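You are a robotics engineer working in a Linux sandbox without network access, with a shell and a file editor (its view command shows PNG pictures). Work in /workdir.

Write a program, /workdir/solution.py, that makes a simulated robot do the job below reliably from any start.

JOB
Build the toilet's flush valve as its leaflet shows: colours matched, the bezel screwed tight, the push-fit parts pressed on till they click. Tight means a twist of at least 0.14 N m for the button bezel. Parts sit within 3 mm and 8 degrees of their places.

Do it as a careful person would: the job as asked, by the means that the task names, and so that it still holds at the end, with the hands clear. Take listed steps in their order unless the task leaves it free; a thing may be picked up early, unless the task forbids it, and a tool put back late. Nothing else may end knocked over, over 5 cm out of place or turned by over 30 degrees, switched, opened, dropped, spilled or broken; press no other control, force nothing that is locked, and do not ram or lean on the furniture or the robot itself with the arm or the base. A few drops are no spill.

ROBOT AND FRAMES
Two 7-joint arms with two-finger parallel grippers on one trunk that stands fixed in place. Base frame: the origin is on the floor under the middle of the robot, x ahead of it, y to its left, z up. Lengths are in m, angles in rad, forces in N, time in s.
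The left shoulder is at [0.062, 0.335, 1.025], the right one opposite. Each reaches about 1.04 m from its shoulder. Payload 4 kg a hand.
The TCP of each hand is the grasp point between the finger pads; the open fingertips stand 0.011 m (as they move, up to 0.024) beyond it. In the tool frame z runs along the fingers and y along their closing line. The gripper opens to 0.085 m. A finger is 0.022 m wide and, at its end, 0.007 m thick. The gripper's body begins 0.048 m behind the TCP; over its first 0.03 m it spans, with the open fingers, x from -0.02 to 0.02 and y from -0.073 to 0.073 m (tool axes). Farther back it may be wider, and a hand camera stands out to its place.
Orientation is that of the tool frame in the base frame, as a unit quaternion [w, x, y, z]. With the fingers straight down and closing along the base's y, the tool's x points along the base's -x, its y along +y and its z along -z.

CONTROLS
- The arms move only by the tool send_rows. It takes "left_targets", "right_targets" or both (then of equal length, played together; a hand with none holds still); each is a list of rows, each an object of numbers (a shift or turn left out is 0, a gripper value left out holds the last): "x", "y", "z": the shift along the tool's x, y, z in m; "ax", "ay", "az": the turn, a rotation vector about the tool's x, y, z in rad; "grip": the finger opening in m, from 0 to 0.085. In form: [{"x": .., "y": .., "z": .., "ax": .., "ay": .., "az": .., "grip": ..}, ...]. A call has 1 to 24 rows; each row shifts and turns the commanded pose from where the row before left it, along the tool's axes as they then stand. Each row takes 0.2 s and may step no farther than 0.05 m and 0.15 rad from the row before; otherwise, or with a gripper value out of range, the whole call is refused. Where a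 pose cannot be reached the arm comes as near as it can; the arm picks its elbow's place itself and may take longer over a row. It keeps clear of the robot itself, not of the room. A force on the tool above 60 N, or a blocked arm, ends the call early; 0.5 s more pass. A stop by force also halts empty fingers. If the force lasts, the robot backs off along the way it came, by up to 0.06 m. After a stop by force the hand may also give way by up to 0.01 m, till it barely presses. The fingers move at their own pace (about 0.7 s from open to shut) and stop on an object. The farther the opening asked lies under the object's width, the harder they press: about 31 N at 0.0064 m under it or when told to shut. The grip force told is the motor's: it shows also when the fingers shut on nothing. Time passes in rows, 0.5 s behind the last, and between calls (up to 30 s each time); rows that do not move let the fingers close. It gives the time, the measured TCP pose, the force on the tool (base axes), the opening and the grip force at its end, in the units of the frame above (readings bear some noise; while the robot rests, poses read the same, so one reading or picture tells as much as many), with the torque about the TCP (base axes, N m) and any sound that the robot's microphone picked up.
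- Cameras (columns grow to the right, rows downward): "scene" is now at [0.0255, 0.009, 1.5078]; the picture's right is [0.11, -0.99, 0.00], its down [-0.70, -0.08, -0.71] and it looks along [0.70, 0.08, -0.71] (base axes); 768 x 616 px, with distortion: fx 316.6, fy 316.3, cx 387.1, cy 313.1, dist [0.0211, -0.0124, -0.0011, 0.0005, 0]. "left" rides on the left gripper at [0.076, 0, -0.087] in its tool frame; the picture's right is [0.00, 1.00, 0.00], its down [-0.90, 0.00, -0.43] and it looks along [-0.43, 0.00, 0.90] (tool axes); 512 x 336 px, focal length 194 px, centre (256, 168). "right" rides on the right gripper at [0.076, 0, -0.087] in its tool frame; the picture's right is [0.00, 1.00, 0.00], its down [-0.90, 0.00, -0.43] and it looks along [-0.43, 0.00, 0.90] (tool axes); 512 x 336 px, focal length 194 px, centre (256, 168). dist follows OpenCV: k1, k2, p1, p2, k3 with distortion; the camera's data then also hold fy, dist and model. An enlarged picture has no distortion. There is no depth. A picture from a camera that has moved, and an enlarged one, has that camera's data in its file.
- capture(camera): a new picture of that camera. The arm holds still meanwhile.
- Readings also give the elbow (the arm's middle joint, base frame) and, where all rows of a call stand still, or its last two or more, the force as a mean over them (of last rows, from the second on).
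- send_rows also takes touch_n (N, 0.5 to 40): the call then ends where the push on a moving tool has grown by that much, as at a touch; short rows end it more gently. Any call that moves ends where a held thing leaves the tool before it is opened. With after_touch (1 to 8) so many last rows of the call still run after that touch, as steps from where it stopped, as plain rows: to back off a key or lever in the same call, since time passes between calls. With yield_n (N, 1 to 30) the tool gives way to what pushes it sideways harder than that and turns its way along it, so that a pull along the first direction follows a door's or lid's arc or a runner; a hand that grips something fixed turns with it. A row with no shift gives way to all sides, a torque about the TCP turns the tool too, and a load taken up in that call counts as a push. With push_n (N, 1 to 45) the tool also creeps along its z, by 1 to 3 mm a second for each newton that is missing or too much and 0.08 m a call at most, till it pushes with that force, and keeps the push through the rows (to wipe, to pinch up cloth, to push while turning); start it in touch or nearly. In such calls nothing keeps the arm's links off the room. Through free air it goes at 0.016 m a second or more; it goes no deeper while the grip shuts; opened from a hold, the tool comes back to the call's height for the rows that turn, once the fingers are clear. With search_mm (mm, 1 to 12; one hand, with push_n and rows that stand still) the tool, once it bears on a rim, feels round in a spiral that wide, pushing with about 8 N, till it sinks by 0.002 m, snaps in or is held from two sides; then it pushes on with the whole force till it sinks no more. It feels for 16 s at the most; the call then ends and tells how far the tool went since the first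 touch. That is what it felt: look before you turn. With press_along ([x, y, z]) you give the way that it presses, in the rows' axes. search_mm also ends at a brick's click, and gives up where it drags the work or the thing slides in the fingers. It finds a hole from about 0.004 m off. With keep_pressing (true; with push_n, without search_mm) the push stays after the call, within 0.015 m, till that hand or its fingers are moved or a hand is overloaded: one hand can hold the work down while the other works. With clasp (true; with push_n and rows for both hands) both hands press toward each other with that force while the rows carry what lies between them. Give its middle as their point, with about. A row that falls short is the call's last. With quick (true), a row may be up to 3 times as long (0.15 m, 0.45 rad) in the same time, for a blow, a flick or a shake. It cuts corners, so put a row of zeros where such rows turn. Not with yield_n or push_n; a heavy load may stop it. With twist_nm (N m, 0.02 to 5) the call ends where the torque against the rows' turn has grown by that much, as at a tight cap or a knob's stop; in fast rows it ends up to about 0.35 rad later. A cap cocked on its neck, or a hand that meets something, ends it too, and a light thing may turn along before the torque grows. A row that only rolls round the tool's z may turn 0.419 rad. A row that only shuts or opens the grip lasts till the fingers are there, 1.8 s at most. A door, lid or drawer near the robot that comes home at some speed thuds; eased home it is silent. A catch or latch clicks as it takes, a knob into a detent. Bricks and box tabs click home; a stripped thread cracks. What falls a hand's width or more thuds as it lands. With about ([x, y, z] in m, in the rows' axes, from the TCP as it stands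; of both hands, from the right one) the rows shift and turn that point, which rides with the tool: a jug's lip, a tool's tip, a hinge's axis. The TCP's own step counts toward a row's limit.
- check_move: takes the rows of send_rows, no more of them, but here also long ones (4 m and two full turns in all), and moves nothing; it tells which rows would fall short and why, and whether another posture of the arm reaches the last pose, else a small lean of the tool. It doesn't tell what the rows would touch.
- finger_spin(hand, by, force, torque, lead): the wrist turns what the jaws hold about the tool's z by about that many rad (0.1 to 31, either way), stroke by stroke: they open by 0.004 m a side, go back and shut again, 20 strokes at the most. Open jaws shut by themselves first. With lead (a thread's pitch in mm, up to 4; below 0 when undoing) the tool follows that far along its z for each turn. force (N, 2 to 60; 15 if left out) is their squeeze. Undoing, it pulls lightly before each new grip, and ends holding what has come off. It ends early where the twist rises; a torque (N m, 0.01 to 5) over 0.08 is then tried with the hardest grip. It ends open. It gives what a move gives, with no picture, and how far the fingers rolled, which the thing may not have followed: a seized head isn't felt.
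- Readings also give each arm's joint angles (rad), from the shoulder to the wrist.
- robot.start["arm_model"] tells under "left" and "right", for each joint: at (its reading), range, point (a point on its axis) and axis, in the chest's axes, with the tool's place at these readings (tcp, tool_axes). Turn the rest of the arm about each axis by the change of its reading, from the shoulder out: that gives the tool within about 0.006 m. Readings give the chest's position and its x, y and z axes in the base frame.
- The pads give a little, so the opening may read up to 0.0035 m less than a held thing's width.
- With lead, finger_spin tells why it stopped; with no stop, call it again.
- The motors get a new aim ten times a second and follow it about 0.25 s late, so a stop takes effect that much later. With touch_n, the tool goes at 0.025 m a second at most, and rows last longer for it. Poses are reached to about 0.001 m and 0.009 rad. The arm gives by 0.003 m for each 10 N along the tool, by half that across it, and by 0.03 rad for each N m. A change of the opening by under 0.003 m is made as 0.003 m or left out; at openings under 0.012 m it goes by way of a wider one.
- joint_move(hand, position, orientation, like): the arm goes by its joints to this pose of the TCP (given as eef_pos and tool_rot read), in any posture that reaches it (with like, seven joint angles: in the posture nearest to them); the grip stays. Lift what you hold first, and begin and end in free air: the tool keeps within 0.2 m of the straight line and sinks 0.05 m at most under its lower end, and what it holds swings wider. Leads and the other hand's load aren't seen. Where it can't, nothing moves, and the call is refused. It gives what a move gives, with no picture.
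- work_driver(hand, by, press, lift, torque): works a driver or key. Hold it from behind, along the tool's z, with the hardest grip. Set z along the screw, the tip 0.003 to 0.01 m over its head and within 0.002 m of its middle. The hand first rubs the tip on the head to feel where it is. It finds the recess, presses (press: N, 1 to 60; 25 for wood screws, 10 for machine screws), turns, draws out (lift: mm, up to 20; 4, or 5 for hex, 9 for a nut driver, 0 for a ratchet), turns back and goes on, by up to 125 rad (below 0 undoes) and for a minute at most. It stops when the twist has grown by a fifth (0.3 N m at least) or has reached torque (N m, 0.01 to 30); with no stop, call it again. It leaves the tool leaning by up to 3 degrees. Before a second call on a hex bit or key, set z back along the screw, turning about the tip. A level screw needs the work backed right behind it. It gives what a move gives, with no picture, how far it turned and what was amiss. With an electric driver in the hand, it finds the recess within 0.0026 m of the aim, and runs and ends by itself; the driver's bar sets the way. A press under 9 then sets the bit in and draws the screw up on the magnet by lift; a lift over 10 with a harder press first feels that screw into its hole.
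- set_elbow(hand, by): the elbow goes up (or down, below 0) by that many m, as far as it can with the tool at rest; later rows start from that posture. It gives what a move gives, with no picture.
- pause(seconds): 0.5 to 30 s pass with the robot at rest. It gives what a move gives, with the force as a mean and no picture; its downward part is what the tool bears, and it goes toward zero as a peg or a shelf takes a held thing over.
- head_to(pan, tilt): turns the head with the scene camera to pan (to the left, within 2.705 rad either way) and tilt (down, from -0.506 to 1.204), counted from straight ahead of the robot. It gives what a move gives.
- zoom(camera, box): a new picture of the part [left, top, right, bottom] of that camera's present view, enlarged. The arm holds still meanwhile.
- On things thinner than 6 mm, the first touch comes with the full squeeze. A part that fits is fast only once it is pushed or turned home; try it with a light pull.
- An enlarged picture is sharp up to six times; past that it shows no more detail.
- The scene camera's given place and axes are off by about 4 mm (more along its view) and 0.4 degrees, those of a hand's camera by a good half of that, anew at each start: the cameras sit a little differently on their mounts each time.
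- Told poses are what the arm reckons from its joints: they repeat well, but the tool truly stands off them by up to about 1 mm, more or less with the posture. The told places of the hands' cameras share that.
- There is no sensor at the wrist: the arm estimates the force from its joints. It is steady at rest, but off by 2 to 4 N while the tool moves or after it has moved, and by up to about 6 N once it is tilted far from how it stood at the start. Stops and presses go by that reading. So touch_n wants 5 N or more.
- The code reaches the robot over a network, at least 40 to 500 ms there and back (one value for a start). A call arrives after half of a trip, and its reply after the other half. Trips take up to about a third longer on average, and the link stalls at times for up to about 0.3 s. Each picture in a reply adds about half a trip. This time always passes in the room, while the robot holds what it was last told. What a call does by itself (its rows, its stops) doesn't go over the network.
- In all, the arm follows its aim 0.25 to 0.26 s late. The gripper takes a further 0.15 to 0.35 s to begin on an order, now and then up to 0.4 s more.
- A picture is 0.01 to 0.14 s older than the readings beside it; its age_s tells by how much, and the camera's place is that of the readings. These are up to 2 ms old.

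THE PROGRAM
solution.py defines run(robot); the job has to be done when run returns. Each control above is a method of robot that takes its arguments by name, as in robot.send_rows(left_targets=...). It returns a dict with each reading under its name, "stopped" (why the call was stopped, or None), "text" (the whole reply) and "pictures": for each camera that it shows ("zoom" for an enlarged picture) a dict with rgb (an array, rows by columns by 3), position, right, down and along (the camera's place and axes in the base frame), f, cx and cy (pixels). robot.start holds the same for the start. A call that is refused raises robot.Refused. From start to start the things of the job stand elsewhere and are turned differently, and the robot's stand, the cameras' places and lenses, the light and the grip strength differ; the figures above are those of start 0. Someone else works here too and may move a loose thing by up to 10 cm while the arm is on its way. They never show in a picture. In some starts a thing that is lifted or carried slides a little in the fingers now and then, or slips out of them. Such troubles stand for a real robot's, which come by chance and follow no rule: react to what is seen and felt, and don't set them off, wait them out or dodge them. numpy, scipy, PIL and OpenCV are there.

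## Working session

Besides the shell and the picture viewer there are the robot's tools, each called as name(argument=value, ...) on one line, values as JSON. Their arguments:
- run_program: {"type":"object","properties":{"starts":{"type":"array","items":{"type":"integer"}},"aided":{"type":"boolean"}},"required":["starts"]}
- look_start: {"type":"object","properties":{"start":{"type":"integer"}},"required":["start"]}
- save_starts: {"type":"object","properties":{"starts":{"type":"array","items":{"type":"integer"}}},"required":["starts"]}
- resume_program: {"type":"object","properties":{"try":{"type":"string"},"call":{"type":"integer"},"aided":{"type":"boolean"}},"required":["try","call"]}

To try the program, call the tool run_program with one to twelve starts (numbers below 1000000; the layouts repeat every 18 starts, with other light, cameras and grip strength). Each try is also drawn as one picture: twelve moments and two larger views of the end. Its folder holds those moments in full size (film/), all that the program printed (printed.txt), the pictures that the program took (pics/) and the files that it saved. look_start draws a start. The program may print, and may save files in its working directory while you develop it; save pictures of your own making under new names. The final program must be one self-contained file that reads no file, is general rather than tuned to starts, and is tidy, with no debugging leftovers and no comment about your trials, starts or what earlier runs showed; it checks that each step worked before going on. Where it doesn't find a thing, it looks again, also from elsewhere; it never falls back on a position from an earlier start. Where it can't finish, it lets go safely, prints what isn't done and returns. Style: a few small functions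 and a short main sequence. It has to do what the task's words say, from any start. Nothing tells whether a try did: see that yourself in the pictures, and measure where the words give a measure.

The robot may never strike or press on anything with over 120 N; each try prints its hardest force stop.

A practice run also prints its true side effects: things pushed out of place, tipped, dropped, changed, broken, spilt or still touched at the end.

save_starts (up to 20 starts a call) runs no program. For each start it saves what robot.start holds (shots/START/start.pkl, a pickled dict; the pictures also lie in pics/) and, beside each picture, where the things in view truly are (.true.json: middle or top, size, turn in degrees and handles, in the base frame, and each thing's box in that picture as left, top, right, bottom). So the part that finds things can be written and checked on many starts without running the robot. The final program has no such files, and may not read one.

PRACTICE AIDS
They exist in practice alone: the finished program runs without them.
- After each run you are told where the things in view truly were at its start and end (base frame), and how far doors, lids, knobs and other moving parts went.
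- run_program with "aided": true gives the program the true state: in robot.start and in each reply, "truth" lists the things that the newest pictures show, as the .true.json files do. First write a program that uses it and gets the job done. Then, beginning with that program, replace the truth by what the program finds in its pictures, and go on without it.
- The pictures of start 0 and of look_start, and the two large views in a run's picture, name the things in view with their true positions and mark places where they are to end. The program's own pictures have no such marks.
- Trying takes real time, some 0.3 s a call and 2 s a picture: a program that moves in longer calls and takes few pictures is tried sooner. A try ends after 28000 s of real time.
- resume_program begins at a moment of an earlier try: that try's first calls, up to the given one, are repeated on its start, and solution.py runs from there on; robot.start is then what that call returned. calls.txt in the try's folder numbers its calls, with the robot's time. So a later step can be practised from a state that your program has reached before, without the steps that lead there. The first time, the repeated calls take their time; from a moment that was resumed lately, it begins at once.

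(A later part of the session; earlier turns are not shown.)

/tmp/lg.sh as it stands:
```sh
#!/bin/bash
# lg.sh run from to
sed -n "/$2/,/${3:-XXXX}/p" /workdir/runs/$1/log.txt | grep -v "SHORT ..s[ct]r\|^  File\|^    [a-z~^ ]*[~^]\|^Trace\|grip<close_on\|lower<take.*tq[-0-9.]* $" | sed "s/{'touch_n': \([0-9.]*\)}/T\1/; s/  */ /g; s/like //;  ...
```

```bash
cd /workdir; python /tmp/sum.py "054_*"; for s in 84 102 33 103 104; do echo "--- $s"; /tmp/lg.sh 054_start$s "== bezel" "== blue rod" 170 | grep -v "pic" ; done
```

```text
# 054_start102
 bezel 249: in6.6 POP SNAP r6.0 off-2.3[-117.0, -131.0, -129.0] r0.0 
 small button 566: P3.5r P3.5r in0.9 i:7(1,-1)z-1.2 SNAP r0.3 
 green float 638: <139 line_up 0.35 e1.5> in30.7 r0.9 
 stop of the blue float 672: P3.3r P3.3r in0.4 i:16(-4,-1)z-1.2 SNAP r-0.1 
 tube 750: <158 see_load 0.38 e0.6> <160 see_load 0.33 e0.5> in1.5 i:18(-2,6)z-1.1 SNAP r-0.3 
# 054_start103
 bezel 271: in6.1 r6.1 POP SNAP off-1.6[-76.0, -176.0, -174.0] r0.0 
 blue rod 502: P3.3r P3.3r in9.2 r0.5 
 green rod 539: P3.4r P3.4r in9.2 r0.8 
 small button 612: P5.0l P4.9l in0.5 i:8(4,1)z-0.5 SNAP r0.6 
 blue float 648: in49.1 <142 see_jig 0.28 e2.4> r0.5 
 stop of the blue float 716: P5.8r P5.8r in0.8 i:14(-5,-3)z-1.7 SNAP r0.1 
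 stop of the green float 757: P4.2l P4.2l in0.7 i:16(-0,1)z-1.7 SNAP r-0.3 
# 054_start104
 bezel 254: in6.0 <62 see_seated 0.77 e3.1> r4.3 POP SNAP off-3.1[162.0, 123.0, 127.0] r0.9 
 small button 667: P6.4r P6.4r in1.2 i:9(1,-0)z-1.0 SNAP r0.1 
 blue float 704: <161 look_over 0.01 e57.5> !!714 it is not where it was seen; stockyaw 126.7/127.0 [] 
 stop of the blue float 861: P4.6r P4.6r in1.0 i:15(-4,-2)z-1.3 SNAP r0.2 
 stop of the green float 900: P5.8r P5.8r in0.5 i:14(0,1)z-3.0 SNAP r0.2 
# 054_start33
 cage 170: <43 look_over 0.08 e62.7> !!179 it is not where it was seen; stockyaw -169.3/-169.0 [] 
 bezel 337: in6.4 r6.2 POP SNAP off-4.3[-61.0, -174.0, -169.0] r0.6 
 blue rod 547: P3.7r P3.7r in13.1 r0.8 
 green rod 582: P3.7l P3.7l in13.3 r0.7 
 large button 616: P3.5r P3.5r in1.0 i:8(1,-2)z-0.7 SNAP r0.6 
 small button 653: P7.4r P7.6r in1.0 i:12(-0,-2)z-1.1 SNAP r-0.0 
 blue float 691: P1.1l-relay P1.1l-relay P3.7l P3.7l in49.1 r1.5 
 green float 744: P3.3l P3.3l in1.0 r0.8 
 stop of the blue float 783: P11.8r P11.8r in0.2 i:17(1,2)z-1.3 SNAP r-0.3 
 stop of the green float 824: P5.1l P5.1l in0.7 i:16(-0,2)z-1.3 SNAP r-0.4 
 tube 864: <188 see_load 0.39 e8.8> in1.8 i:19(-1,3)z-1.3 SNAP r-0.6 
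# 054_start84
 bezel 251: in6.3 r6.1 POP SNAP off-2.8[-117.0, -132.0, -129.0] r0.7 
 small button 573: P3.5r P3.5r in0.7 i:7(0,-1)z-0.9 SNAP r-0.0 
 green float 644: P3.1r in1.0 r0.2 
 stop of the blue float 678: P3.3r P3.3r in1.4 i:15(-3,-2)z-1.7 SNAP r0.1 
 stop of the green float 716: P3.1r P3.1r <156 see_load 0.45 e3.1> in1.1 i:15(-0,-0)z-1.8 SNAP r-0.3 
--- 84
== bezel call 251 cpu 132
 unwind left [ 0.8 -0.6 0.6 1.9 0.4 1.3 -0.3] [-0.3 -0.4 0.2 1.9 -0.2 1.2 0.5] [0.337 0.421 1.166]
 plan 2.0 left aim[ 0.52 0.15 -0. ] flaw 0.4 w0.057 
 plan 2.0 left aim[ 0.52 0.15 -0. ] flaw 0.4 w0.057 
 slide_on seated z167.0 aim[0.19 0.16 0.01] mouth 14
 [278] t574 lower<slide_on T6 z173.3 w58.0 f[-0.8 1.2 1. ] TOUCH row 6
 in: True off [0.2 0.2 6.3]
 rise 6.1
 [289] t597 lower<screw T6.0 z163.9 w69.2 f[ 0.8 -0.1 0.1] 
 turn 0 free offset 5.0 true [-109.0, -124.0, -129.0] f[1. 0. 0.]
 turn 90 free offset 4.9 true [161.0, -124.0, -129.0] f[ 4. -1. 4.]
 turn 90 free offset 4.7 true [71.0, -124.0, -129.0] f[-1. -3. 6.]
 turn 90 free offset 4.8 true [-18.0, -124.0, -129.0] f[ 1. -4. 3.]
 turn 90 free offset 4.9 true [-108.0, -124.0, -129.0] f[ 1. -3. 4.]
 turn 90 free offset 4.8 true [162.0, -124.0, -129.0] f[ 0. -4. 4.]
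 turn 90 free offset 4.8 true [72.0, -124.0, -129.0] f[-0. -3. 4.]
 turn 90 free offset 4.8 true [-17.0, -124.0, -129.0] f[ 2. -3. 6.]
 turn 90 free offset 4.8 true [-106.0, -124.0, -129.0] f[ 1. -2. 5.]
 turn 90 free offset 4.8 true [164.0, -124.0, -129.0] f[-1. -4. 4.]
 turn 54 free offset 4.9 true [111.0, -124.0, -129.0] f[ 3. -3. 4.]
 turn 9 offset 4.9 true [102.0, -124.0, -129.0] f[ 1. -4. 5.]
 turn 9 offset 4.8 true [93.0, -124.0, -129.0] f[-0. -3. 4.]
 turn 9 offset 4.8 true [84.0, -124.0, -129.0] f[-0. -3. 4.]
 turn 9 offset 4.8 true [75.0, -124.0, -129.0] f[ 1. -2. 3.]
 turn 9 offset 4.9 true [66.0, -124.0, -129.0] f[-1. -5. 6.]
 turn 9 offset 5.0 true [57.0, -124.0, -129.0] f[ 0. -3. 7.]
 turn 9 offset 5.0 true [48.0, -124.0, -129.0] f[ 1. -4. 7.]
 turn 9 offset 5.0 true [39.0, -124.0, -129.0] f[ 1. -5. 8.]
 turn 9 offset 4.9 true [29.0, -124.0, -129.0] f[ 1. -5. 4.]
 turn 9 offset 4.8 true [20.0, -124.0, -129.0] f[ 0. -3. 4.]
 turn 9 offset 4.8 true [11.0, -124.0, -129.0] f[ 2. -4. 4.]
 turn 9 offset 4.8 true [2.0, -124.0, -129.0] f[ 2. -3. 4.]
 turn 9 offset 4.8 true [-7.0, -124.0, -129.0] f[ 0. -3. 5.]
 turn 8 offset 4.8 true [-15.0, -124.0, -129.0] f[ 2. -4. 4.]
 turn 9 offset 4.9 true [-23.0, -124.0, -129.0] f[ 2. -4. 4.]
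 turn 9 offset 5.0 true [-33.0, -124.0, -129.0] f[ 2. -3. 5.]
 turn 9 offset 5.0 true [-42.0, -124.0, -129.0] f[ 1. -2. 4.]
 turn 9 offset 4.9 true [-51.0, -124.0, -129.0] f[ 0. -2. 6.]
 turn 9 offset 4.9 true [-60.0, -124.0, -129.0] f[ 1. -2. 5.]
 [437] t828 stroke<screw z164.0 w57.1 f[ 0.5 -2.1 3.3] heard: pop
 turn 9 offset 4.4 true [-69.0, -124.0, -129.0] f[ 0. -3. 4.]
 [440] t832 grip<screw z164.1 w69.2 f[ 0.8 0.7 -0.4] heard: snap
 turn 9 offset 4.7 true [-78.0, -124.0, -129.0] f[ 1. -4. 7.]
 turn 9 offset 4.8 true [-87.0, -124.0, -129.0] f[ 1. -4. 6.]
 turn 9 offset 4.4 true [-96.0, -125.0, -129.0] f[ 2. -4. 6.]
 turn 9 offset 3.5 true [-104.0, -126.0, -129.0] f[ 1. -4. 5.]
 turn 8 offset 1.6 true [-112.0, -127.0, -129.0] f[ 1. -4. 6.]
 turn 6 offset -2.8 true [-117.0, -132.0, -129.0] f[-1. -3. 5.]
 rise 0.7
== blue rod call 469 cpu 151
--- 102
== bezel call 249 cpu 133
 plan 2.0 left aim[ 0.52 0.15 -0. ] flaw 0.4 w0.057 
 plan 2.0 left aim[ 0.52 0.15 -0. ] flaw 0.4 w0.057 
 slide_on seated z167.1 aim[0.2 0.17 0. ] mouth 14
 [276] t510 lower<slide_on T6 z173.7 w58.0 f[-0.8 2.6 1.4] heard: pop | TOUCH row 6
 in: True off [ 0.3 -0.2 6.7]
 [277] t511 grip<let_go z173.7 w63.6 f[-0.7 2.6 1. ] heard: snap
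 rise 6.0
 [287] t531 lower<screw T6.0 z163.8 w69.2 f[-0.6 -0.7 2.2] 
 turn 0 free offset 5.6 true [-109.0, -123.0, -129.0] f[-1. -0. 2.]
 turn 90 free offset 5.5 true [161.0, -123.0, -129.0] f[-0. 1. 5.]
 turn 90 free offset 5.6 true [71.0, -123.0, -129.0] f[-1. 2. 4.]
 turn 90 free offset 5.5 true [-18.0, -123.0, -129.0] f[0. 1. 6.]
 turn 90 free offset 5.5 true [-109.0, -123.0, -129.0] f[-2. -2. 6.]
 turn 90 free offset 5.5 true [162.0, -123.0, -129.0] f[-3. -1. 5.]
 turn 90 free offset 5.5 true [72.0, -123.0, -129.0] f[-2. -1. 7.]
 turn 90 free offset 5.5 true [-18.0, -123.0, -129.0] f[-1. -2. 5.]
 turn 90 free offset 5.5 true [-108.0, -123.0, -129.0] f[-1. -2. 5.]
 turn 90 free offset 5.5 true [162.0, -123.0, -129.0] f[-2. -3. 3.]
 turn 54 free offset 5.4 true [108.0, -123.0, -129.0] f[-0. -1. 4.]
 turn 10 offset 5.5 true [98.0, -123.0, -129.0] f[0. 1. 5.]
 turn 10 offset 5.5 true [88.0, -123.0, -129.0] f[ 1. -0. 6.]
 turn 10 offset 5.5 true [79.0, -123.0, -129.0] f[-0. 1. 6.]
 turn 7 offset 5.5 true [72.0, -123.0, -129.0] f[2. 2. 5.]
 turn 10 offset 5.6 true [62.0, -123.0, -129.0] f[-1. -0. 7.]
 turn 10 offset 5.8 true [53.0, -123.0, -129.0] f[-0. 0. 6.]
 turn 10 offset 5.8 true [43.0, -123.0, -129.0] f[ 2. -1. 5.]
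 turn 10 offset 5.6 true [33.0, -123.0, -129.0] f[1. 1. 6.]
 turn 10 offset 5.6 true [23.0, -123.0, -129.0] f[1. 1. 6.]
 turn 10 offset 5.5 true [13.0, -123.0, -129.0] f[2. 1. 6.]
 turn 10 offset 5.5 true [3.0, -123.0, -129.0] f[-1. -1. 5.]
 turn 10 offset 5.6 true [-6.0, -123.0, -129.0] f[-0. 1. 5.]
 turn 10 offset 5.5 true [-16.0, -123.0, -129.0] f[-1. 0. 7.]
 turn 10 offset 5.6 true [-26.0, -123.0, -129.0] f[0. 0. 6.]
 turn 10 offset 5.7 true [-36.0, -123.0, -129.0] f[0. 1. 6.]
 turn 10 offset 5.6 true [-46.0, -123.0, -129.0] f[1. 2. 7.]
 turn 10 offset 5.6 true [-56.0, -123.0, -129.0] f[0. 0. 6.]
 turn 10 offset 5.5 true [-65.0, -123.0, -129.0] f[-0. -1. 6.]
 turn 10 offset 5.5 true [-75.0, -123.0, -129.0] f[-0. 2. 6.]
 turn 10 offset 5.5 true [-85.0, -123.0, -129.0] f[-0. -1. 6.]
 turn 10 offset 5.2 true [-94.0, -123.0, -129.0] f[-1. -2. 7.]
 turn 10 offset 3.9 true [-104.0, -125.0, -129.0] f[0. 0. 6.]
 turn 8 offset 1.0 true [-112.0, -128.0, -129.0] f[-0. -0. 5.]
 turn 5 offset -2.3 true [-117.0, -131.0, -129.0] f[-3. -1. 6.]
 rise 0.0
== blue rod call 461 cpu 152
--- 33
== bezel call 337 cpu 193
 plan 2.5 left aim[-0.87 0.45 0. ] flaw 0.4 w0.057 
 plan 2.5 left aim[-0.87 0.45 0. ] flaw 0.4 w0.057 
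 slide_on seated z167.1 aim[-0.16 0.48 -0. ] mouth 14
 [363] t793 lower<slide_on T6 z173.5 w57.1 f[ 0.1 -0.1 1. ] TOUCH row 7
 in: True off [0.4 0.1 6.4]
 rise 6.2
 [373] t812 lower<screw T6.0 z173.1 w69.1 f[-0.1 1.1 0.7] 
 turn 0 free offset 5.9 true [-50.0, -164.0, -169.0] f[-0. 1. 0.]
 turn 90 free offset 5.9 true [-140.0, -164.0, -169.0] f[0. 4. 2.]
 turn 90 free offset 6.0 true [130.0, -164.0, -169.0] f[1. 1. 2.]
 turn 90 free offset 5.6 true [40.0, -164.0, -169.0] f[1. 0. 2.]
 turn 90 free offset 5.8 true [-49.0, -164.0, -169.0] f[1. 2. 2.]
 turn 90 free offset 5.8 true [-140.0, -164.0, -169.0] f[1. 3. 3.]
 turn 90 free offset 5.9 true [130.0, -164.0, -169.0] f[-0. 4. 2.]
 turn 90 free offset 5.9 true [40.0, -164.0, -169.0] f[-0. 3. 2.]
 turn 90 free offset 5.8 true [-50.0, -164.0, -169.0] f[-2. 4. 2.]
 turn 90 free offset 5.9 true [-140.0, -164.0, -169.0] f[0. 2. 3.]
 turn 54 free offset 5.8 true [167.0, -164.0, -169.0] f[0. 3. 2.]
 turn 10 offset 5.7 true [157.0, -164.0, -169.0] f[-0. 2. 1.]
 turn 10 offset 5.9 true [147.0, -164.0, -169.0] f[0. 2. 1.]
 turn 10 offset 5.8 true [137.0, -164.0, -169.0] f[0. 3. 3.]
 [463] t993 stroke<screw z173.3 w57.1 f[1.1 2.9 3. ] heard: pop
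 turn 6 offset 5.4 true [131.0, -164.0, -169.0] f[1. 3. 3.]
 [466] t997 grip<screw z173.2 w68.9 f[ 0.1 0.5 -0.1] heard: snap
 turn 10 offset 5.6 true [121.0, -164.0, -169.0] f[-2. 3. 3.]
 turn 10 offset 5.6 true [111.0, -164.0, -169.0] f[-1. 2. 4.]
 turn 10 offset 5.5 true [101.0, -164.0, -169.0] f[-2. 3. 3.]
 turn 10 offset 5.4 true [92.0, -164.0, -169.0] f[-4. 3. 2.]
 turn 10 offset 5.5 true [82.0, -164.0, -169.0] f[-2. 3. 2.]
 turn 10 offset 5.6 true [72.0, -164.0, -169.0] f[-4. 3. 2.]
 turn 10 offset 5.7 true [63.0, -164.0, -169.0] f[-2. 3. 1.]
 turn 10 offset 5.6 true [53.0, -164.0, -169.0] f[-3. 3. 2.]
 turn 10 offset 5.6 true [42.0, -164.0, -169.0] f[-2. 4. 2.]
 turn 10 offset 5.6 true [33.0, -164.0, -169.0] f[-1. 2. 3.]
 turn 10 offset 5.6 true [23.0, -164.0, -169.0] f[-2. 2. 3.]
 turn 10 offset 5.5 true [13.0, -164.0, -169.0] f[-1. 1. 2.]
 turn 10 offset 5.5 true [3.0, -164.0, -169.0] f[-0. 1. 3.]
 turn 10 offset 5.6 true [-7.0, -164.0, -169.0] f[-0. 1. 2.]
 turn 10 offset 5.6 true [-17.0, -164.0, -169.0] f[-0. 0. 3.]
 turn 10 offset 5.6 true [-27.0, -164.0, -169.0] f[-1. 2. 3.]
 turn 10 offset 5.5 true [-36.0, -164.0, -169.0] f[-1. 2. 2.]
 turn 10 offset 4.1 true [-46.0, -165.0, -169.0] f[-1. 1. 2.]
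 turn 8 offset 2.3 true [-54.0, -167.0, -169.0] f[-1. 1. 4.]
 turn 7 offset -4.3 true [-61.0, -174.0, -169.0] f[0. 2. 4.]
 rise 0.6
== blue rod call 547 cpu 209
--- 103
== bezel call 271 cpu 135
 plan 2.3 left aim[-0.35 0.3 0. ] flaw 0.4 w0.057 
 plan 2.3 left aim[-0.35 0.3 0. ] flaw 0.4 w0.057 
 slide_on seated z167.0 aim[-0.08 0.29 -0. ] mouth 14
 [297] t540 lower<slide_on T6 z173.1 w57.0 f[ 0.7 -2.4 -0.4] TOUCH row 6
 in: True off [ 0.2 -0.2 6.1]
 rise 6.1
 [307] t556 lower<screw T6.0 z167.1 w69.3 f[ 0.4 -0.9 0.9] 
 turn 0 free offset 4.5 true [-70.0, -170.0, -174.0] f[ 0. -1. 1.]
 [313] t566 stroke<screw z166.2 w56.7 f[-0.5 -1.2 2. ] heard: pop
 turn 90 free offset 3.2 true [-160.0, -171.0, -174.0] f[-1. -1. 2.]
 [316] t568 grip<screw z163.0 w68.9 f[-0.1 -1.8 -1.2] heard: snap
 turn 90 free offset 3.1 true [110.0, -171.0, -174.0] f[-1. -2. 3.]
 turn 90 free offset 3.1 true [20.0, -171.0, -174.0] f[ 0. -0. 5.]
 turn 90 free offset 3.0 true [-70.0, -171.0, -174.0] f[-3. 2. 3.]
 turn 90 free offset 3.1 true [-160.0, -171.0, -174.0] f[-1. -0. 0.]
 turn 90 free offset 3.0 true [109.0, -171.0, -174.0] f[ 1. -0. 4.]
 turn 90 free offset 3.1 true [19.0, -171.0, -174.0] f[-1. -0. 4.]
 turn 90 free offset 3.0 true [-71.0, -171.0, -174.0] f[ 1. -2. 3.]
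 turn 90 free offset 3.1 true [-161.0, -171.0, -174.0] f[-0. -1. 4.]
 turn 54 free offset 3.0 true [145.0, -171.0, -174.0] f[ 1. -0. 5.]
 turn 7 offset 3.0 true [138.0, -171.0, -174.0] f[-0. 0. 3.]
 turn 7 offset 2.9 true [131.0, -171.0, -174.0] f[-0. -1. 6.]
 turn 7 offset 3.0 true [124.0, -171.0, -174.0] f[ 1. -0. 4.]
 turn 7 offset 3.0 true [116.0, -171.0, -174.0] f[-1. 0. 5.]
 turn 7 offset 2.9 true [109.0, -171.0, -174.0] f[-2. 2. 3.]
 turn 7 offset 3.0 true [102.0, -171.0, -174.0] f[-0. 1. 3.]
 turn 7 offset 3.0 true [95.0, -171.0, -174.0] f[-0. 1. 6.]
 turn 7 offset 3.0 true [88.0, -171.0, -174.0] f[-2. 2. 6.]
 turn 7 offset 3.0 true [81.0, -171.0, -174.0] f[-2. 0. 4.]
 turn 7 offset 2.9 true [74.0, -171.0, -174.0] f[-1. 1. 5.]
 turn 7 offset 2.9 true [66.0, -171.0, -174.0] f[-2. 1. 5.]
 turn 7 offset 3.0 true [59.0, -171.0, -174.0] f[-1. 0. 4.]
 turn 7 offset 3.0 true [52.0, -171.0, -174.0] f[-3. 2. 3.]
 turn 7 offset 3.0 true [45.0, -171.0, -174.0] f[-3. 1. 4.]
 turn 7 offset 3.1 true [37.0, -171.0, -174.0] f[-2. 2. 4.]
 turn 7 offset 3.0 true [30.0, -171.0, -174.0] f[-1. 1. 3.]
 turn 7 offset 3.1 true [22.0, -171.0, -174.0] f[-2. 3. 4.]
 turn 7 offset 3.0 true [14.0, -171.0, -174.0] f[1. 2. 4.]
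 turn 7 offset 3.0 true [7.0, -171.0, -174.0] f[-1. 2. 3.]
 turn 7 offset 3.0 true [0.0, -171.0, -174.0] f[-0. 1. 3.]
 turn 7 offset 2.9 true [-8.0, -171.0, -174.0] f[-1. 2. 3.]
 turn 7 offset 3.0 true [-15.0, -171.0, -174.0] f[-1. 2. 3.]
 turn 7 offset 2.9 true [-22.0, -171.0, -174.0] f[-1. 2. 4.]
 turn 7 offset 3.0 true [-29.0, -171.0, -174.0] f[-1. 3. 4.]
 turn 7 offset 3.0 true [-37.0, -171.0, -174.0] f[-1. 3. 4.]
 turn 7 offset 3.0 true [-44.0, -171.0, -174.0] f[1. 3. 3.]
 turn 7 offset 3.0 true [-51.0, -171.0, -174.0] f[2. 1. 3.]
 turn 7 offset 2.5 true [-58.0, -172.0, -174.0] f[0. 2. 6.]
 turn 7 offset 1.9 true [-65.0, -172.0, -174.0] f[-2. 3. 5.]
 turn 6 offset 0.1 true [-71.0, -174.0, -174.0] f[-1. 0. 5.]
 turn 4 offset -1.6 true [-76.0, -176.0, -174.0] f[0. 1. 4.]
 rise 0.0
== blue rod call 502 cpu 152
--- 104
== bezel call 254 cpu 131
 unwind left [-2. 0.7 -2.5 1.9 0.6 1.4 -0.5] [-0.3 -0.4 0.2 1.9 -0.2 1.2 0.5] [0.333 0.418 1.167]
 plan 2.6 left aim[ 0.7 0.6 -0. ] flaw 0.3 w0.057 
 plan 2.6 left aim[ 0.7 0.6 -0. ] flaw 0.3 w0.057 
 slide_on seated z167.8 aim[-0.93 0.61 -0. ] mouth 14
 [281] t537 lower<slide_on T6 z173.8 w56.8 f[1.8 1. 0.2] TOUCH row 7
 in: True off [-0.1 0.1 6. ]
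 rise 4.3
 [293] t564 lower<screw T6.0 z167.9 w68.9 f[ 2.4 -1.8 -1.2] 
 turn 0 free offset 5.5 true [171.0, 132.0, 127.0] f[ 2. -2. -1.]
 turn 90 free offset 5.6 true [82.0, 132.0, 127.0] f[ 0. -1. 6.]
 turn 90 free offset 5.4 true [-9.0, 132.0, 127.0] f[ 1. -3. 4.]
 turn 90 free offset 5.4 true [-99.0, 132.0, 127.0] f[-1. -3. 3.]
 turn 90 free offset 5.4 true [171.0, 132.0, 127.0] f[-2. -1. 4.]
 turn 90 free offset 5.3 true [81.0, 132.0, 127.0] f[-3. 0. 4.]
 turn 90 free offset 5.3 true [-9.0, 132.0, 127.0] f[ 1. -3. 4.]
 turn 20 free offset 5.3 true [-29.0, 132.0, 127.0] f[ 2. -1. 2.]
 turn 10 offset 5.5 true [-38.0, 132.0, 127.0] f[ 3. -0. 3.]
 turn 10 offset 5.3 true [-48.0, 132.0, 127.0] f[ 1. -2. 3.]
 turn 10 offset 5.4 true [-58.0, 132.0, 127.0] f[ 2. -0. 4.]
 [359] t672 stroke<screw z167.1 w56.8 f[ 1.7 -3.5 3.7] heard: pop
 turn 10 offset 5.3 true [-68.0, 132.0, 127.0] f[ 1. -3. 4.]
 [362] t676 grip<screw z164.0 w68.9 f[ 0.7 -0.1 0.1] heard: snap
 turn 10 offset 5.0 true [-77.0, 132.0, 127.0] f[ 1. -1. 4.]
 turn 9 offset 5.1 true [-87.0, 132.0, 127.0] f[-0. -3. 5.]
 turn 9 offset 5.1 true [-96.0, 132.0, 127.0] f[ 0. -2. 6.]
 turn 9 offset 5.2 true [-105.0, 132.0, 127.0] f[ 1. -3. 5.]
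 turn 10 offset 5.2 true [-115.0, 132.0, 127.0] f[ 2. -0. 5.]
 turn 9 offset 5.1 true [-124.0, 132.0, 127.0] f[ 2. -2. 4.]
 turn 9 offset 5.2 true [-134.0, 132.0, 127.0] f[ 2. -2. 5.]
 turn 9 offset 5.2 true [-143.0, 132.0, 127.0] f[ 2. -3. 6.]
 turn 9 offset 5.2 true [-153.0, 132.0, 127.0] f[ 3. -2. 5.]
 turn 5 offset 5.1 true [-158.0, 132.0, 127.0] f[ 2. -3. 5.]
 turn 9 offset 5.1 true [-168.0, 132.0, 127.0] f[ 1. -1. 4.]
 turn 9 offset 5.1 true [-177.0, 132.0, 127.0] f[ 2. -0. 3.]
 turn 9 offset 5.2 true [173.0, 132.0, 127.0] f[0. 0. 3.]
 turn 9 offset 5.2 true [164.0, 132.0, 127.0] f[0. 1. 3.]
 turn 10 offset 5.1 true [154.0, 132.0, 127.0] f[ 0. -3. 4.]
 turn 9 offset 5.1 true [145.0, 132.0, 127.0] f[-1. -1. 2.]
 turn 9 offset 5.2 true [136.0, 132.0, 127.0] f[-1. -2. 4.]
 turn 9 offset 5.1 true [126.0, 132.0, 127.0] f[-1. -1. 4.]
 turn 9 offset 5.2 true [116.0, 132.0, 127.0] f[-1. -1. 4.]
 turn 5 offset 5.1 true [111.0, 132.0, 127.0] f[-2. -2. 3.]
 turn 9 offset 5.1 true [102.0, 132.0, 127.0] f[ 1. -1. 2.]
 turn 9 offset 5.1 true [92.0, 132.0, 127.0] f[ 1. -1. 2.]
 turn 9 offset 5.2 true [83.0, 132.0, 127.0] f[ 2. -4. 2.]
 turn 9 offset 5.2 true [74.0, 132.0, 127.0] f[ 1. -3. 2.]
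 turn 9 offset 5.2 true [64.0, 132.0, 127.0] f[ 2. -3. 2.]
 turn 9 offset 5.2 true [54.0, 132.0, 127.0] f[ 3. -2. 2.]
 turn 10 offset 5.1 true [45.0, 132.0, 127.0] f[ 3. -1. 2.]
 turn 9 offset 5.2 true [35.0, 132.0, 127.0] f[ 4. -2. 4.]
 turn 9 offset 5.2 true [26.0, 132.0, 127.0] f[ 2. -3. 5.]
 turn 5 offset 5.0 true [21.0, 132.0, 127.0] f[ 3. -4. 5.]
 turn 9 offset 5.1 true [12.0, 132.0, 127.0] f[ 1. -5. 2.]
 turn 9 offset 5.1 true [2.0, 132.0, 127.0] f[ 2. -3. 2.]
 turn 9 offset 5.1 true [-7.0, 132.0, 127.0] f[ 3. -1. 2.]
 turn 9 offset 5.2 true [-16.0, 132.0, 127.0] f[ 3. -2. 4.]
 turn 9 offset 5.1 true [-26.0, 132.0, 127.0] f[ 3. -2. 3.]
 turn 9 offset 5.3 true [-35.0, 132.0, 127.0] f[ 2. -2. 4.]
 turn 10 offset 5.0 true [-45.0, 132.0, 127.0] f[ 4. -3. 4.]
 turn 9 offset 5.2 true [-54.0, 132.0, 127.0] f[ 4. -2. 4.]
 turn 9 offset 5.1 true [-64.0, 132.0, 127.0] f[ 1. -2. 3.]
 turn 5 offset 5.0 true [-70.0, 132.0, 127.0] f[ 2. -2. 3.]
 turn 9 offset 5.1 true [-79.0, 132.0, 127.0] f[ 2. -2. 2.]
 turn 9 offset 5.1 true [-88.0, 132.0, 127.0] f[ 2. -2. 2.]
 turn 9 offset 5.0 true [-98.0, 132.0, 127.0] f[ 3. -3. 3.]
 turn 9 offset 5.2 true [-107.0, 132.0, 127.0] f[ 2. -4. 2.]
 turn 10 offset 5.2 true [-117.0, 132.0, 127.0] f[ 2. -2. 2.]
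 turn 9 offset 5.1 true [-126.0, 132.0, 127.0] f[ 1. -2. 2.]
 turn 9 offset 5.0 true [-136.0, 132.0, 127.0] f[ 2. -2. 5.]
 turn 9 offset 5.1 true [-146.0, 132.0, 127.0] f[ 3. -1. 5.]
 turn 9 offset 5.2 true [-155.0, 132.0, 127.0] f[ 2. -2. 4.]
 turn 6 offset 4.9 true [-161.0, 132.0, 127.0] f[ 2. -3. 4.]
 turn 9 offset 5.1 true [-170.0, 132.0, 127.0] f[ 1. -2. 3.]
 turn 9 offset 4.1 true [-179.0, 131.0, 127.0] f[ 3. -2. 3.]
 turn 8 offset 1.5 true [172.0, 128.0, 127.0] f[ 2. -2. 4.]
 turn 6 offset -0.6 true [166.0, 126.0, 127.0] f[ 1. -4. 3.]
 turn 4 offset -3.1 true [162.0, 123.0, 127.0] f[ 0. -3. 3.]
 rise 0.9
== blue rod call 563 cpu 152
```

```bash
cd /workdir; ls -la dev/*.py dev/*.md dev/*.txt 2>/dev/null; ls runs | tr '\n' ' '; for f in dev/exp*.py; do echo "## $f"; head -c 1500 $f; done
```

```text
-rw-r--r-- 1 agent agent  387 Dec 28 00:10 dev/absent.py
-rw-r--r-- 1 agent agent 3081 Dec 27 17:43 dev/base0.py
-rw-r--r-- 1 agent agent 3949 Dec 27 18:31 dev/base1.py
-rw-r--r-- 1 agent agent 1350 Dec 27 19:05 dev/cases.py
-rw-r--r-- 1 agent agent 1345 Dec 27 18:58 dev/collect.py
-rw-r--r-- 1 agent agent 1108 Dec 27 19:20 dev/collect2.py
-rw-r--r-- 1 agent agent 1084 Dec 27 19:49 dev/collect3.py
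-rw-r--r-- 1 agent agent  929 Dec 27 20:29 dev/collect4.py
-rw-r--r-- 1 agent agent 9294 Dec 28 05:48 dev/debug.py
-rw-r--r-- 1 agent agent  388 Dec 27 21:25 dev/ed.py
-rw-r--r-- 1 agent agent 2924 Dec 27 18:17 dev/exp1.py
-rw-r--r-- 1 agent agent 1215 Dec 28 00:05 dev/exp2.py
-rw-r--r-- 1 agent agent 1051 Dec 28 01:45 dev/exp3.py
-rw-r--r-- 1 agent agent 1081 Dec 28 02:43 dev/exp4.py
-rw-r--r-- 1 agent agent  762 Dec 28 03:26 dev/exp5.py
-rw-r--r-- 1 agent agent 1213 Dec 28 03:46 dev/exp6.py
-rw-r--r-- 1 agent agent  560 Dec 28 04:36 dev/exp7.py
-rw-r--r-- 1 agent agent 2200 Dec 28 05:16 dev/exp8.py
-rw-r--r-- 1 agent agent 2659 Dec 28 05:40 dev/exp9.py
-rw-r--r-- 1 agent agent  806 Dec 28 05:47 dev/fake.py
-rw-r--r-- 1 agent agent 3394 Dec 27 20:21 dev/lib.py
-rw-r--r-- 1 agent agent 1985 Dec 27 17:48 dev/meas.py
-rw-r--r-- 1 agent agent 1125 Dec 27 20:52 dev/mk.py
-rw-r--r-- 1 agent agent  615 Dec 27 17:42 dev/mont.py
-rw-r--r-- 1 agent agent  568 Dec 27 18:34 dev/showp.py
002_start1 003_start0 004_start8 005_start1 006_start8 007_start8 008_start8 009_start8 010_start8 011_start8 012_start8 013_start8 014_start8 015_start8 016_start8 017_start8 018_start8 019_start8 020_start0 020_start15 020_start5 021_start24 021_start30 021_start34 021_start35 022_start0 022_start10 022_start16 022_start5 022_start6 022_start9 023_start0 023_start10 023_start14 023_start16 023_start5 023_start6 023_start9 024_start1 024_start14 024_start8 025_start14 025_start8 026_start1 026_start14 026_start8 027_start8 028_start14 029_start1 029_start14 029_start3 029_start8 030_start1 030_start14 030_start3 030_start8 031_start3 032_start0 032_start1 032_start14 032_start3 032_start6 033_start3 034_start3 035_start3 036_start1 037_start1 038_start1 039_start14 039_start4 039_start5 039_start6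 040_start14 041_start0 041_start10 041_start17 041_start9 042_start5 043_start9 044_start9 045_start9 046_start9 047_start20 047_start25 047_start29 047_start31 047_start48 048_start19 048_start21 048_start22 048_start23 048_start42 049_start23 049_start48 049_start59 049_start63 049_start66 049_start68 049_start70 049_start77 050_start26 050_start32 050_start33 050_start52 050_start84 051_start84 052_start84 053_start33 054_start102 054_start103 054_start104 054_start33 054_start84 ## dev/exp1.py
OUT=[]
def T_(n): return TR[n]
def base(n):
    t=TR[n]; return np.array([t['centre'][0],t['centre'][1],t['foot_top_z'][0]])
def show(n):
    t=TR[n]; print('   truth',n,t['centre'],t['yaw'],t['tilt'],t['foot_top_z'])
def settle(A,hold,target,tol=0.00035):
    for i in range(5):
        e=target-(A.pose@hold)[:3,3]; e[2]=0
        if np.linalg.norm(e)<tol: break
        d=A.pose[:3,:3].T@e*0.8; A.send([dict(x=d[0],y=d[1],z=d[2])])
    print('   settle',i,(e*1000).round(2))
def pick(A,n,dia,low,yaw,lean,safe=1.03):
    B=base(n); R=aim(yaw,lean); g=low+0.008*np.cos(lean)+0.011*abs(np.sin(lean))
    G=frame(B+[0,0,g]-R[:,2]*(tip(dia)-0.008),R)
    A.go(frame([*A.pose[:2,3],max(safe,A.pose[2,3])],A.pose[:3,:3])); A.grip(min(0.085,dia+0.012))
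    A.go(frame([*G[:2,3],safe],R)); A.go(up(G,0.03)); A.go(G,step=0.01,touch_n=8); 
    hold=np.linalg.inv(G)@frame(B); settle(A,hold,B)
    A.grip(max(0,dia-0.008)); A.say('grip '+n)
    hold=np.linalg.inv(A.pose)@frame(B)
    A.go(up(A.pose,0.03),step=0.01); A.go(frame([*G[:2,3],safe+g],R))
    return hold
def side(O,A,hold,n,h,half):
    P=(A.pose@hold)[:3,3]+[0,0,h/2]; sg=1 if O.side=='right' else -1
    O.go(look_pose(P,sg*1.35,2.0,0.24)); O.rest()
    p=O.zoom(P,half); p.update(name=n,kind='side',part=A.pose@hold); OUT.append(p)
def place(A,hold,n,dia,S,engage,yaw,lean,push=0,O=None,h=0.03,half=0.04,drop=0.0):
    R=aim(yaw,lean); G=frame(S-R@hold[:3,3],R)
    A.go(frame([*G[:2,3],max(A.pose[2,3],G[2,3]+engage+0.03)],R))
    A.go(up(G,## dev/exp2.py

def _run(robot):
    bench = Bench(robot)
    for arm in bench.arms:
        arm.go(raised(arm.pose, max(1.17 - arm.pose[2, 3], 0)))
    for arm in bench.arms[::-1]:
        arm.go(arm.with_eye_at([0.44, 0.33 * arm.sign, 1.28], aim(0, 0.5)))
    for arm in bench.arms:
        arm.go(arm.rest); say(arm.side, 'rest', arm.pose[:3, 3].round(3), arm.read('joint angles'), arm.read('elbow'))
        arm.reply = bench.link('set_elbow', hand=arm.side, by=0.3); say(' elbow', arm.read('joint angles'), arm.read('elbow'), extra(arm.reply))
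        home = arm.read('joint angles')
        s = -1 if arm.side == 'right' else 1
        for like in ([3.07 * s, -0.67, 2.07 * s, *home[3:]], home, [-2.4 * s, -0.97, -1.8 * s, *home[3:]], home, [1.5, .3, 1.5, *home[3:]], home, [1.5, -.3, -1.5, *home[3:]], home):
            try:
                t = arm.reply['time_s']
                arm.reply = bench.link('joint_move', hand=arm.side, position=arm.read('eef_pos').tolist(), orientation=arm.read('tool_rot').tolist(), like=list(map(float, like)))
                say('  jm', np.round(like, 2), arm.read('joint angles'), arm.read('elbow'), round(arm.reply['time_s'] - t, 1), extra(arm.reply))
            except Trouble: pass
## dev/exp3.py

def wiggle(bench, name, height, depth):
    arm = bench.arms[0]; bench.park(bench.arms[1])
    top = bench.built[name].pose[:3, 3] + UP * height * MM
    axes = aim(heading(top - arm.shoulder), 0.3)
    goal = frame(top - UP * depth * MM - axes @ [0, 0, fingertip(0.057) - 5 * MM], axes)
    bench.travel(arm, raised(goal, 0.06)); arm.grip(0.075); arm.go(goal, step=0.01)
    for key, by in ('ax', 0.06), ('ax', -0.06), ('ay', 0.06), ('ay', -0.06), ('ax', 0.06), ('y', 0.004), ('y', -0.004), ('x', 0.004):
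        say(name, key, by); arm.grip(0.049); arm.follow(np.array([goal, raised(goal, -3 * MM)]))
        arm.send([{key: by / 3}] * 3 + [{}], about=[0, 0, 0.015]); say('     ', arm.read('wrist_torque').round(2), arm.read('ft_force').round(1))
        arm.send([{key: -by}], about=[0, 0, 0.015]); arm.grip(0.075); arm.go(goal)
    arm.go(raised(goal, 0.06))
def _run(robot):
    bench = Bench(robot); bench.get_acquainted()
    wiggle(bench, 'cage', 100, 16)
    bench.link.clicks = 0; do(bench, bench.todo[0])
    wiggle(bench, 'head', 34, 18)
## dev/exp4.py

def probe(bench, arm):
    p0 = arm.pose; arm.reply = arm.link('pause', seconds=1); f0 = arm.read('ft_force'); p0 = arm.pose
    say('probe aim', aim_angles(p0[:3, :3]).round(2), 'z', p0[:3, 2].round(2), f0)
    tot = np.zeros(3)
    for d in [(0, 0, -2)] * 4 + [(0, 0, 2)] * 4 + [(1, 0, 0)] * 2 + [(-1, 0, 0)] * 4 + [(1, 0, 0)] * 2 + [(0, 1, 0)] * 2 + [(0, -1, 0)] * 4 + [(0, 1, 0)] * 2:
        tot += d; x, y, z = np.array(d) * MM @ p0[:3, :3]
        arm.send([dict(x=x, y=y, z=z), {}, {}, {}])
        say('  cmd', tot, 'moved', ((arm.pose - p0)[:3, 3] * 1e3).round(2), 'f', (arm.read('ft_force') - f0).round(1), 'tq', arm.read('wrist_torque').round(2))
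_pig = press_in_grip
def press_in_grip(bench, arm, step):
    r = _pig(bench, arm, step); probe(bench, arm); return r
_grasps = grasps
@cache
def grasps(name): return [g for g in _grasps(name) if 0.55 < np.arccos(-g.tool[2, 2]) < 0.65 and g.tool[0, 2] > 0]
def _run(robot):
    bench = Bench(robot); bench.get_acquainted()
    for _ in range(2):
        bench.link.clicks = 0; do(bench, bench.todo[0]); bench.todo.pop(0)
## dev/exp5.py

def _run(robot):
    link = Link(robot); arm = Arm(link, 'left'); p0 = arm.pose
    def step(d, note=''):
        x, y, z = np.array(d) * MM @ p0[:3, :3]
        r = link('send_rows', left_targets=[dict(x=x, y=y, z=z)]); arm.reply = r
        say(d, 'at', ((arm.pose - p0)[:3, 3] * 1e3).round(2), 'f', arm.read('ft_force').round(1), 'tq', arm.read('wrist_torque').round(2), re.findall('heard:.*', r['text']))
    def truth():
        T = link('capture', camera='left')['truth']; say('    ', [(t['name'][-6:], t['centre'], t['yaw'], t['tilt']) for t in T if t['name'] in ('valve head', 'valve cage', 'button bezel')])
    for rep in range(2):
        for _ in range(8): step((0, 0, -2))
        truth()
        for _ in range(8): step((0, 0, 2))
        truth()
## dev/exp6.py

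def _run(robot):
    bench = Bench(robot); bench.get_acquainted()
    seat = frame(bench.built['bezel'].pose[:3, 3] + 3 * MM * UP)
    arm, hold, width = screw_grasp(bench, seat)
    bench.travel(arm, raised(seat @ hold, 0.035)); arm.grip(width + 2 * PLAY); arm.lower(seat @ hold)
    def truth(): return [(t['name'][-6:], t['yaw']) for t in bench.link('capture', camera=arm.side)['truth'] if t['name'] in ('valve head', 'valve cage', 'button bezel', 'flush valve outlet')]
    for by, n in (0.1, 2), (0.14, 2), (0.14, 4), (0.14, 4), (0.4, 1), (0.4, 2):
        arm.go(seat @ hold); arm.grip(width - 8 * MM); arm.follow(np.array([hold, raised(hold, -3 * MM)]))
        arm.follow(frame(axes=turn(np.outer(by * np.arange(n + 1), -UP))) @ hold, **({'quick': True} if by > 0.15 else {})); say(by, n, truth(), arm.read('wrist_torque'))
        arm.grip(width + 2 * PLAY); say('   released', arm.read('wrist_torque'), truth())
    arm.go(frame(seat[:3, 3] + 12 * MM * UP, aim(aim_angles(arm.pose[:3, :3])[0], 0)))
    for tq in 0.14, 0.2, 0.3, 0.5:
        r = bench.link('finger_spin', hand=arm.side, by=1.0, force=20, torque=tq, lead=2.0); arm.reply = r; say('spin', tq, extra(r), truth())
    withdraw(bench, arm)
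## dev/exp7.py
def _run(robot):
    b = Bench(robot); out = [np.round(a.pose[:3, 3], 2) for a in b.arms]
    for arm in b.arms:
        arm.move(arm.in_reach(raised(arm.pose, max(1.17 - arm.pose[2, 3], 0)))); out.append((round(float(arm.pose[2,3]),3), aim_angles(arm.pose[:3,:3]).round(2)[1:], 'out of reach' in arm.reply['text']))
    for arm in b.arms[::-1]:
        try: arm.go(arm.rest)
        except Trouble as t: out.append(str(t)+extra(arm.reply))
        arm.unwind(); out.append(float(np.abs(arm.read('joint angles') - arm.POSTURE).max().round(2)))
    print(*out)
## dev/exp8.py
def _run(robot):
    bench = Bench(robot); bench.get_acquainted(); step = bench.todo[0]
    fetch(bench, step); inspect(bench, step)
    seat = frame(bench.seat(step).pose[:3, 3] + 3 * MM * UP)
    arm, hold, width = screw_grasp(bench, seat)
    say('hold', arm.side, aim_angles(hold[:3, :3]).round(2), hold[:3, 3].round(4))
    bench.travel(arm, raised(seat @ hold, 0.035)); arm.grip(width + 2 * PLAY); arm.lower(seat @ hold)
    def truth():
        T = {t['name']: t for t in bench.link('capture', camera=arm.side)['truth']}; return T['valve head'], T['button bezel']
    rng = np.random.default_rng(1); turned = 0; R = []
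    for k in range(90):
        h, b = truth(); c = np.array(h['centre']); way = 1 if turned < 5 else -1 if turned > 7 else rng.choice([1, -1])
        off = rng.uniform(-2, 2, 2) * rng.choice([0.2, 1]); down = rng.choice([0, 3, 6]); squeeze = rng.choice([2, 8]); rate = rng.choice([0.05, 0.1, 0.14])
        if turned < 2: off *= 0
        s = frame([c[0] + off[0] * MM, c[1] + off[1] * MM, seat[2, 3]])
        a = frame(axes=turn(np.outer(np.linspace(0, np.pi / 2, int(np.pi / 2 / rate) + 2), -UP))) @ hold
        a = a[::way]; bench.link.clicks = 0; TRACE[:] = [[]]
        arm.go(s @ a[0]); f0 = arm.read('ft_force'); arm.grip(width - squeeze * MM); f1 = arm.read('ft_force')
        arm.follow(np.array([a[0], raised(a[0], -down * MM)])); f2 = arm.read('ft_force')
        n = len(a) // 3; F = []
        for part in a[:n + 1], a[n:2 * n + 1], a[2 * n:]: arm.follow(p## dev/exp9.py
def _run(robot):
    bench = Bench(robot); bench.get_acquainted(); step = bench.todo[0]
    fetch(bench, step); inspect(bench, step)
    seat = frame(bench.seat(step).pose[:3, 3] + 3 * MM * UP)
    arm, hold, width = screw_grasp(bench, seat)
    say('hold', arm.side, aim_angles(hold[:3, :3]).round(2), hold[:3, 3].round(4))
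    bench.travel(arm, raised(seat @ hold, 0.035)); arm.grip(width + 2 * PLAY); arm.lower(seat @ hold)
    def truth():
        T = {t['name']: t for t in bench.link('capture', camera=arm.side)['truth']}; return T['valve head'], T['button bezel']
    real = Arm.send
    def traced(self, rows, **k):
        r = real(self, rows, **k); h, b = truth()
        say('   T', caller()[0], len(rows), 'tool', (self.pose[:3, 3] * 1e3).round(1), aim_angles(self.pose[:3, :3]).round(3), 'w', round(self.opening * 1e3, 1), 'head', (np.array(h['centre']) * 1e3).round(0), h['tilt'], 'f', self.read('ft_force').round(0), 'q', self.read('joint angles').round(2), extra(self.reply)[:100]); return r
    Arm.send = traced
    rng = np.random.default_rng(1); turned = 0; R = []
    for k in range(18):
        h, b = truth(); c = np.array(h['centre']); way = 1 if turned < 5 else -1 if turned > 7 else rng.choice([1, -1])
        off = rng.uniform(-2, 2, 2) * rng.choice([0.2, 1]); down = rng.choice([0, 3, 6]); squeeze = rng.choice([2, 8]); rate = rng.choice([0.05, 0.1, 0.14])
        if turned < 2: off *= 0
        s = frame([c[0] + off[0] * MM, c[1] + off[1] * MM, seat[2, 3]])
        a 
```

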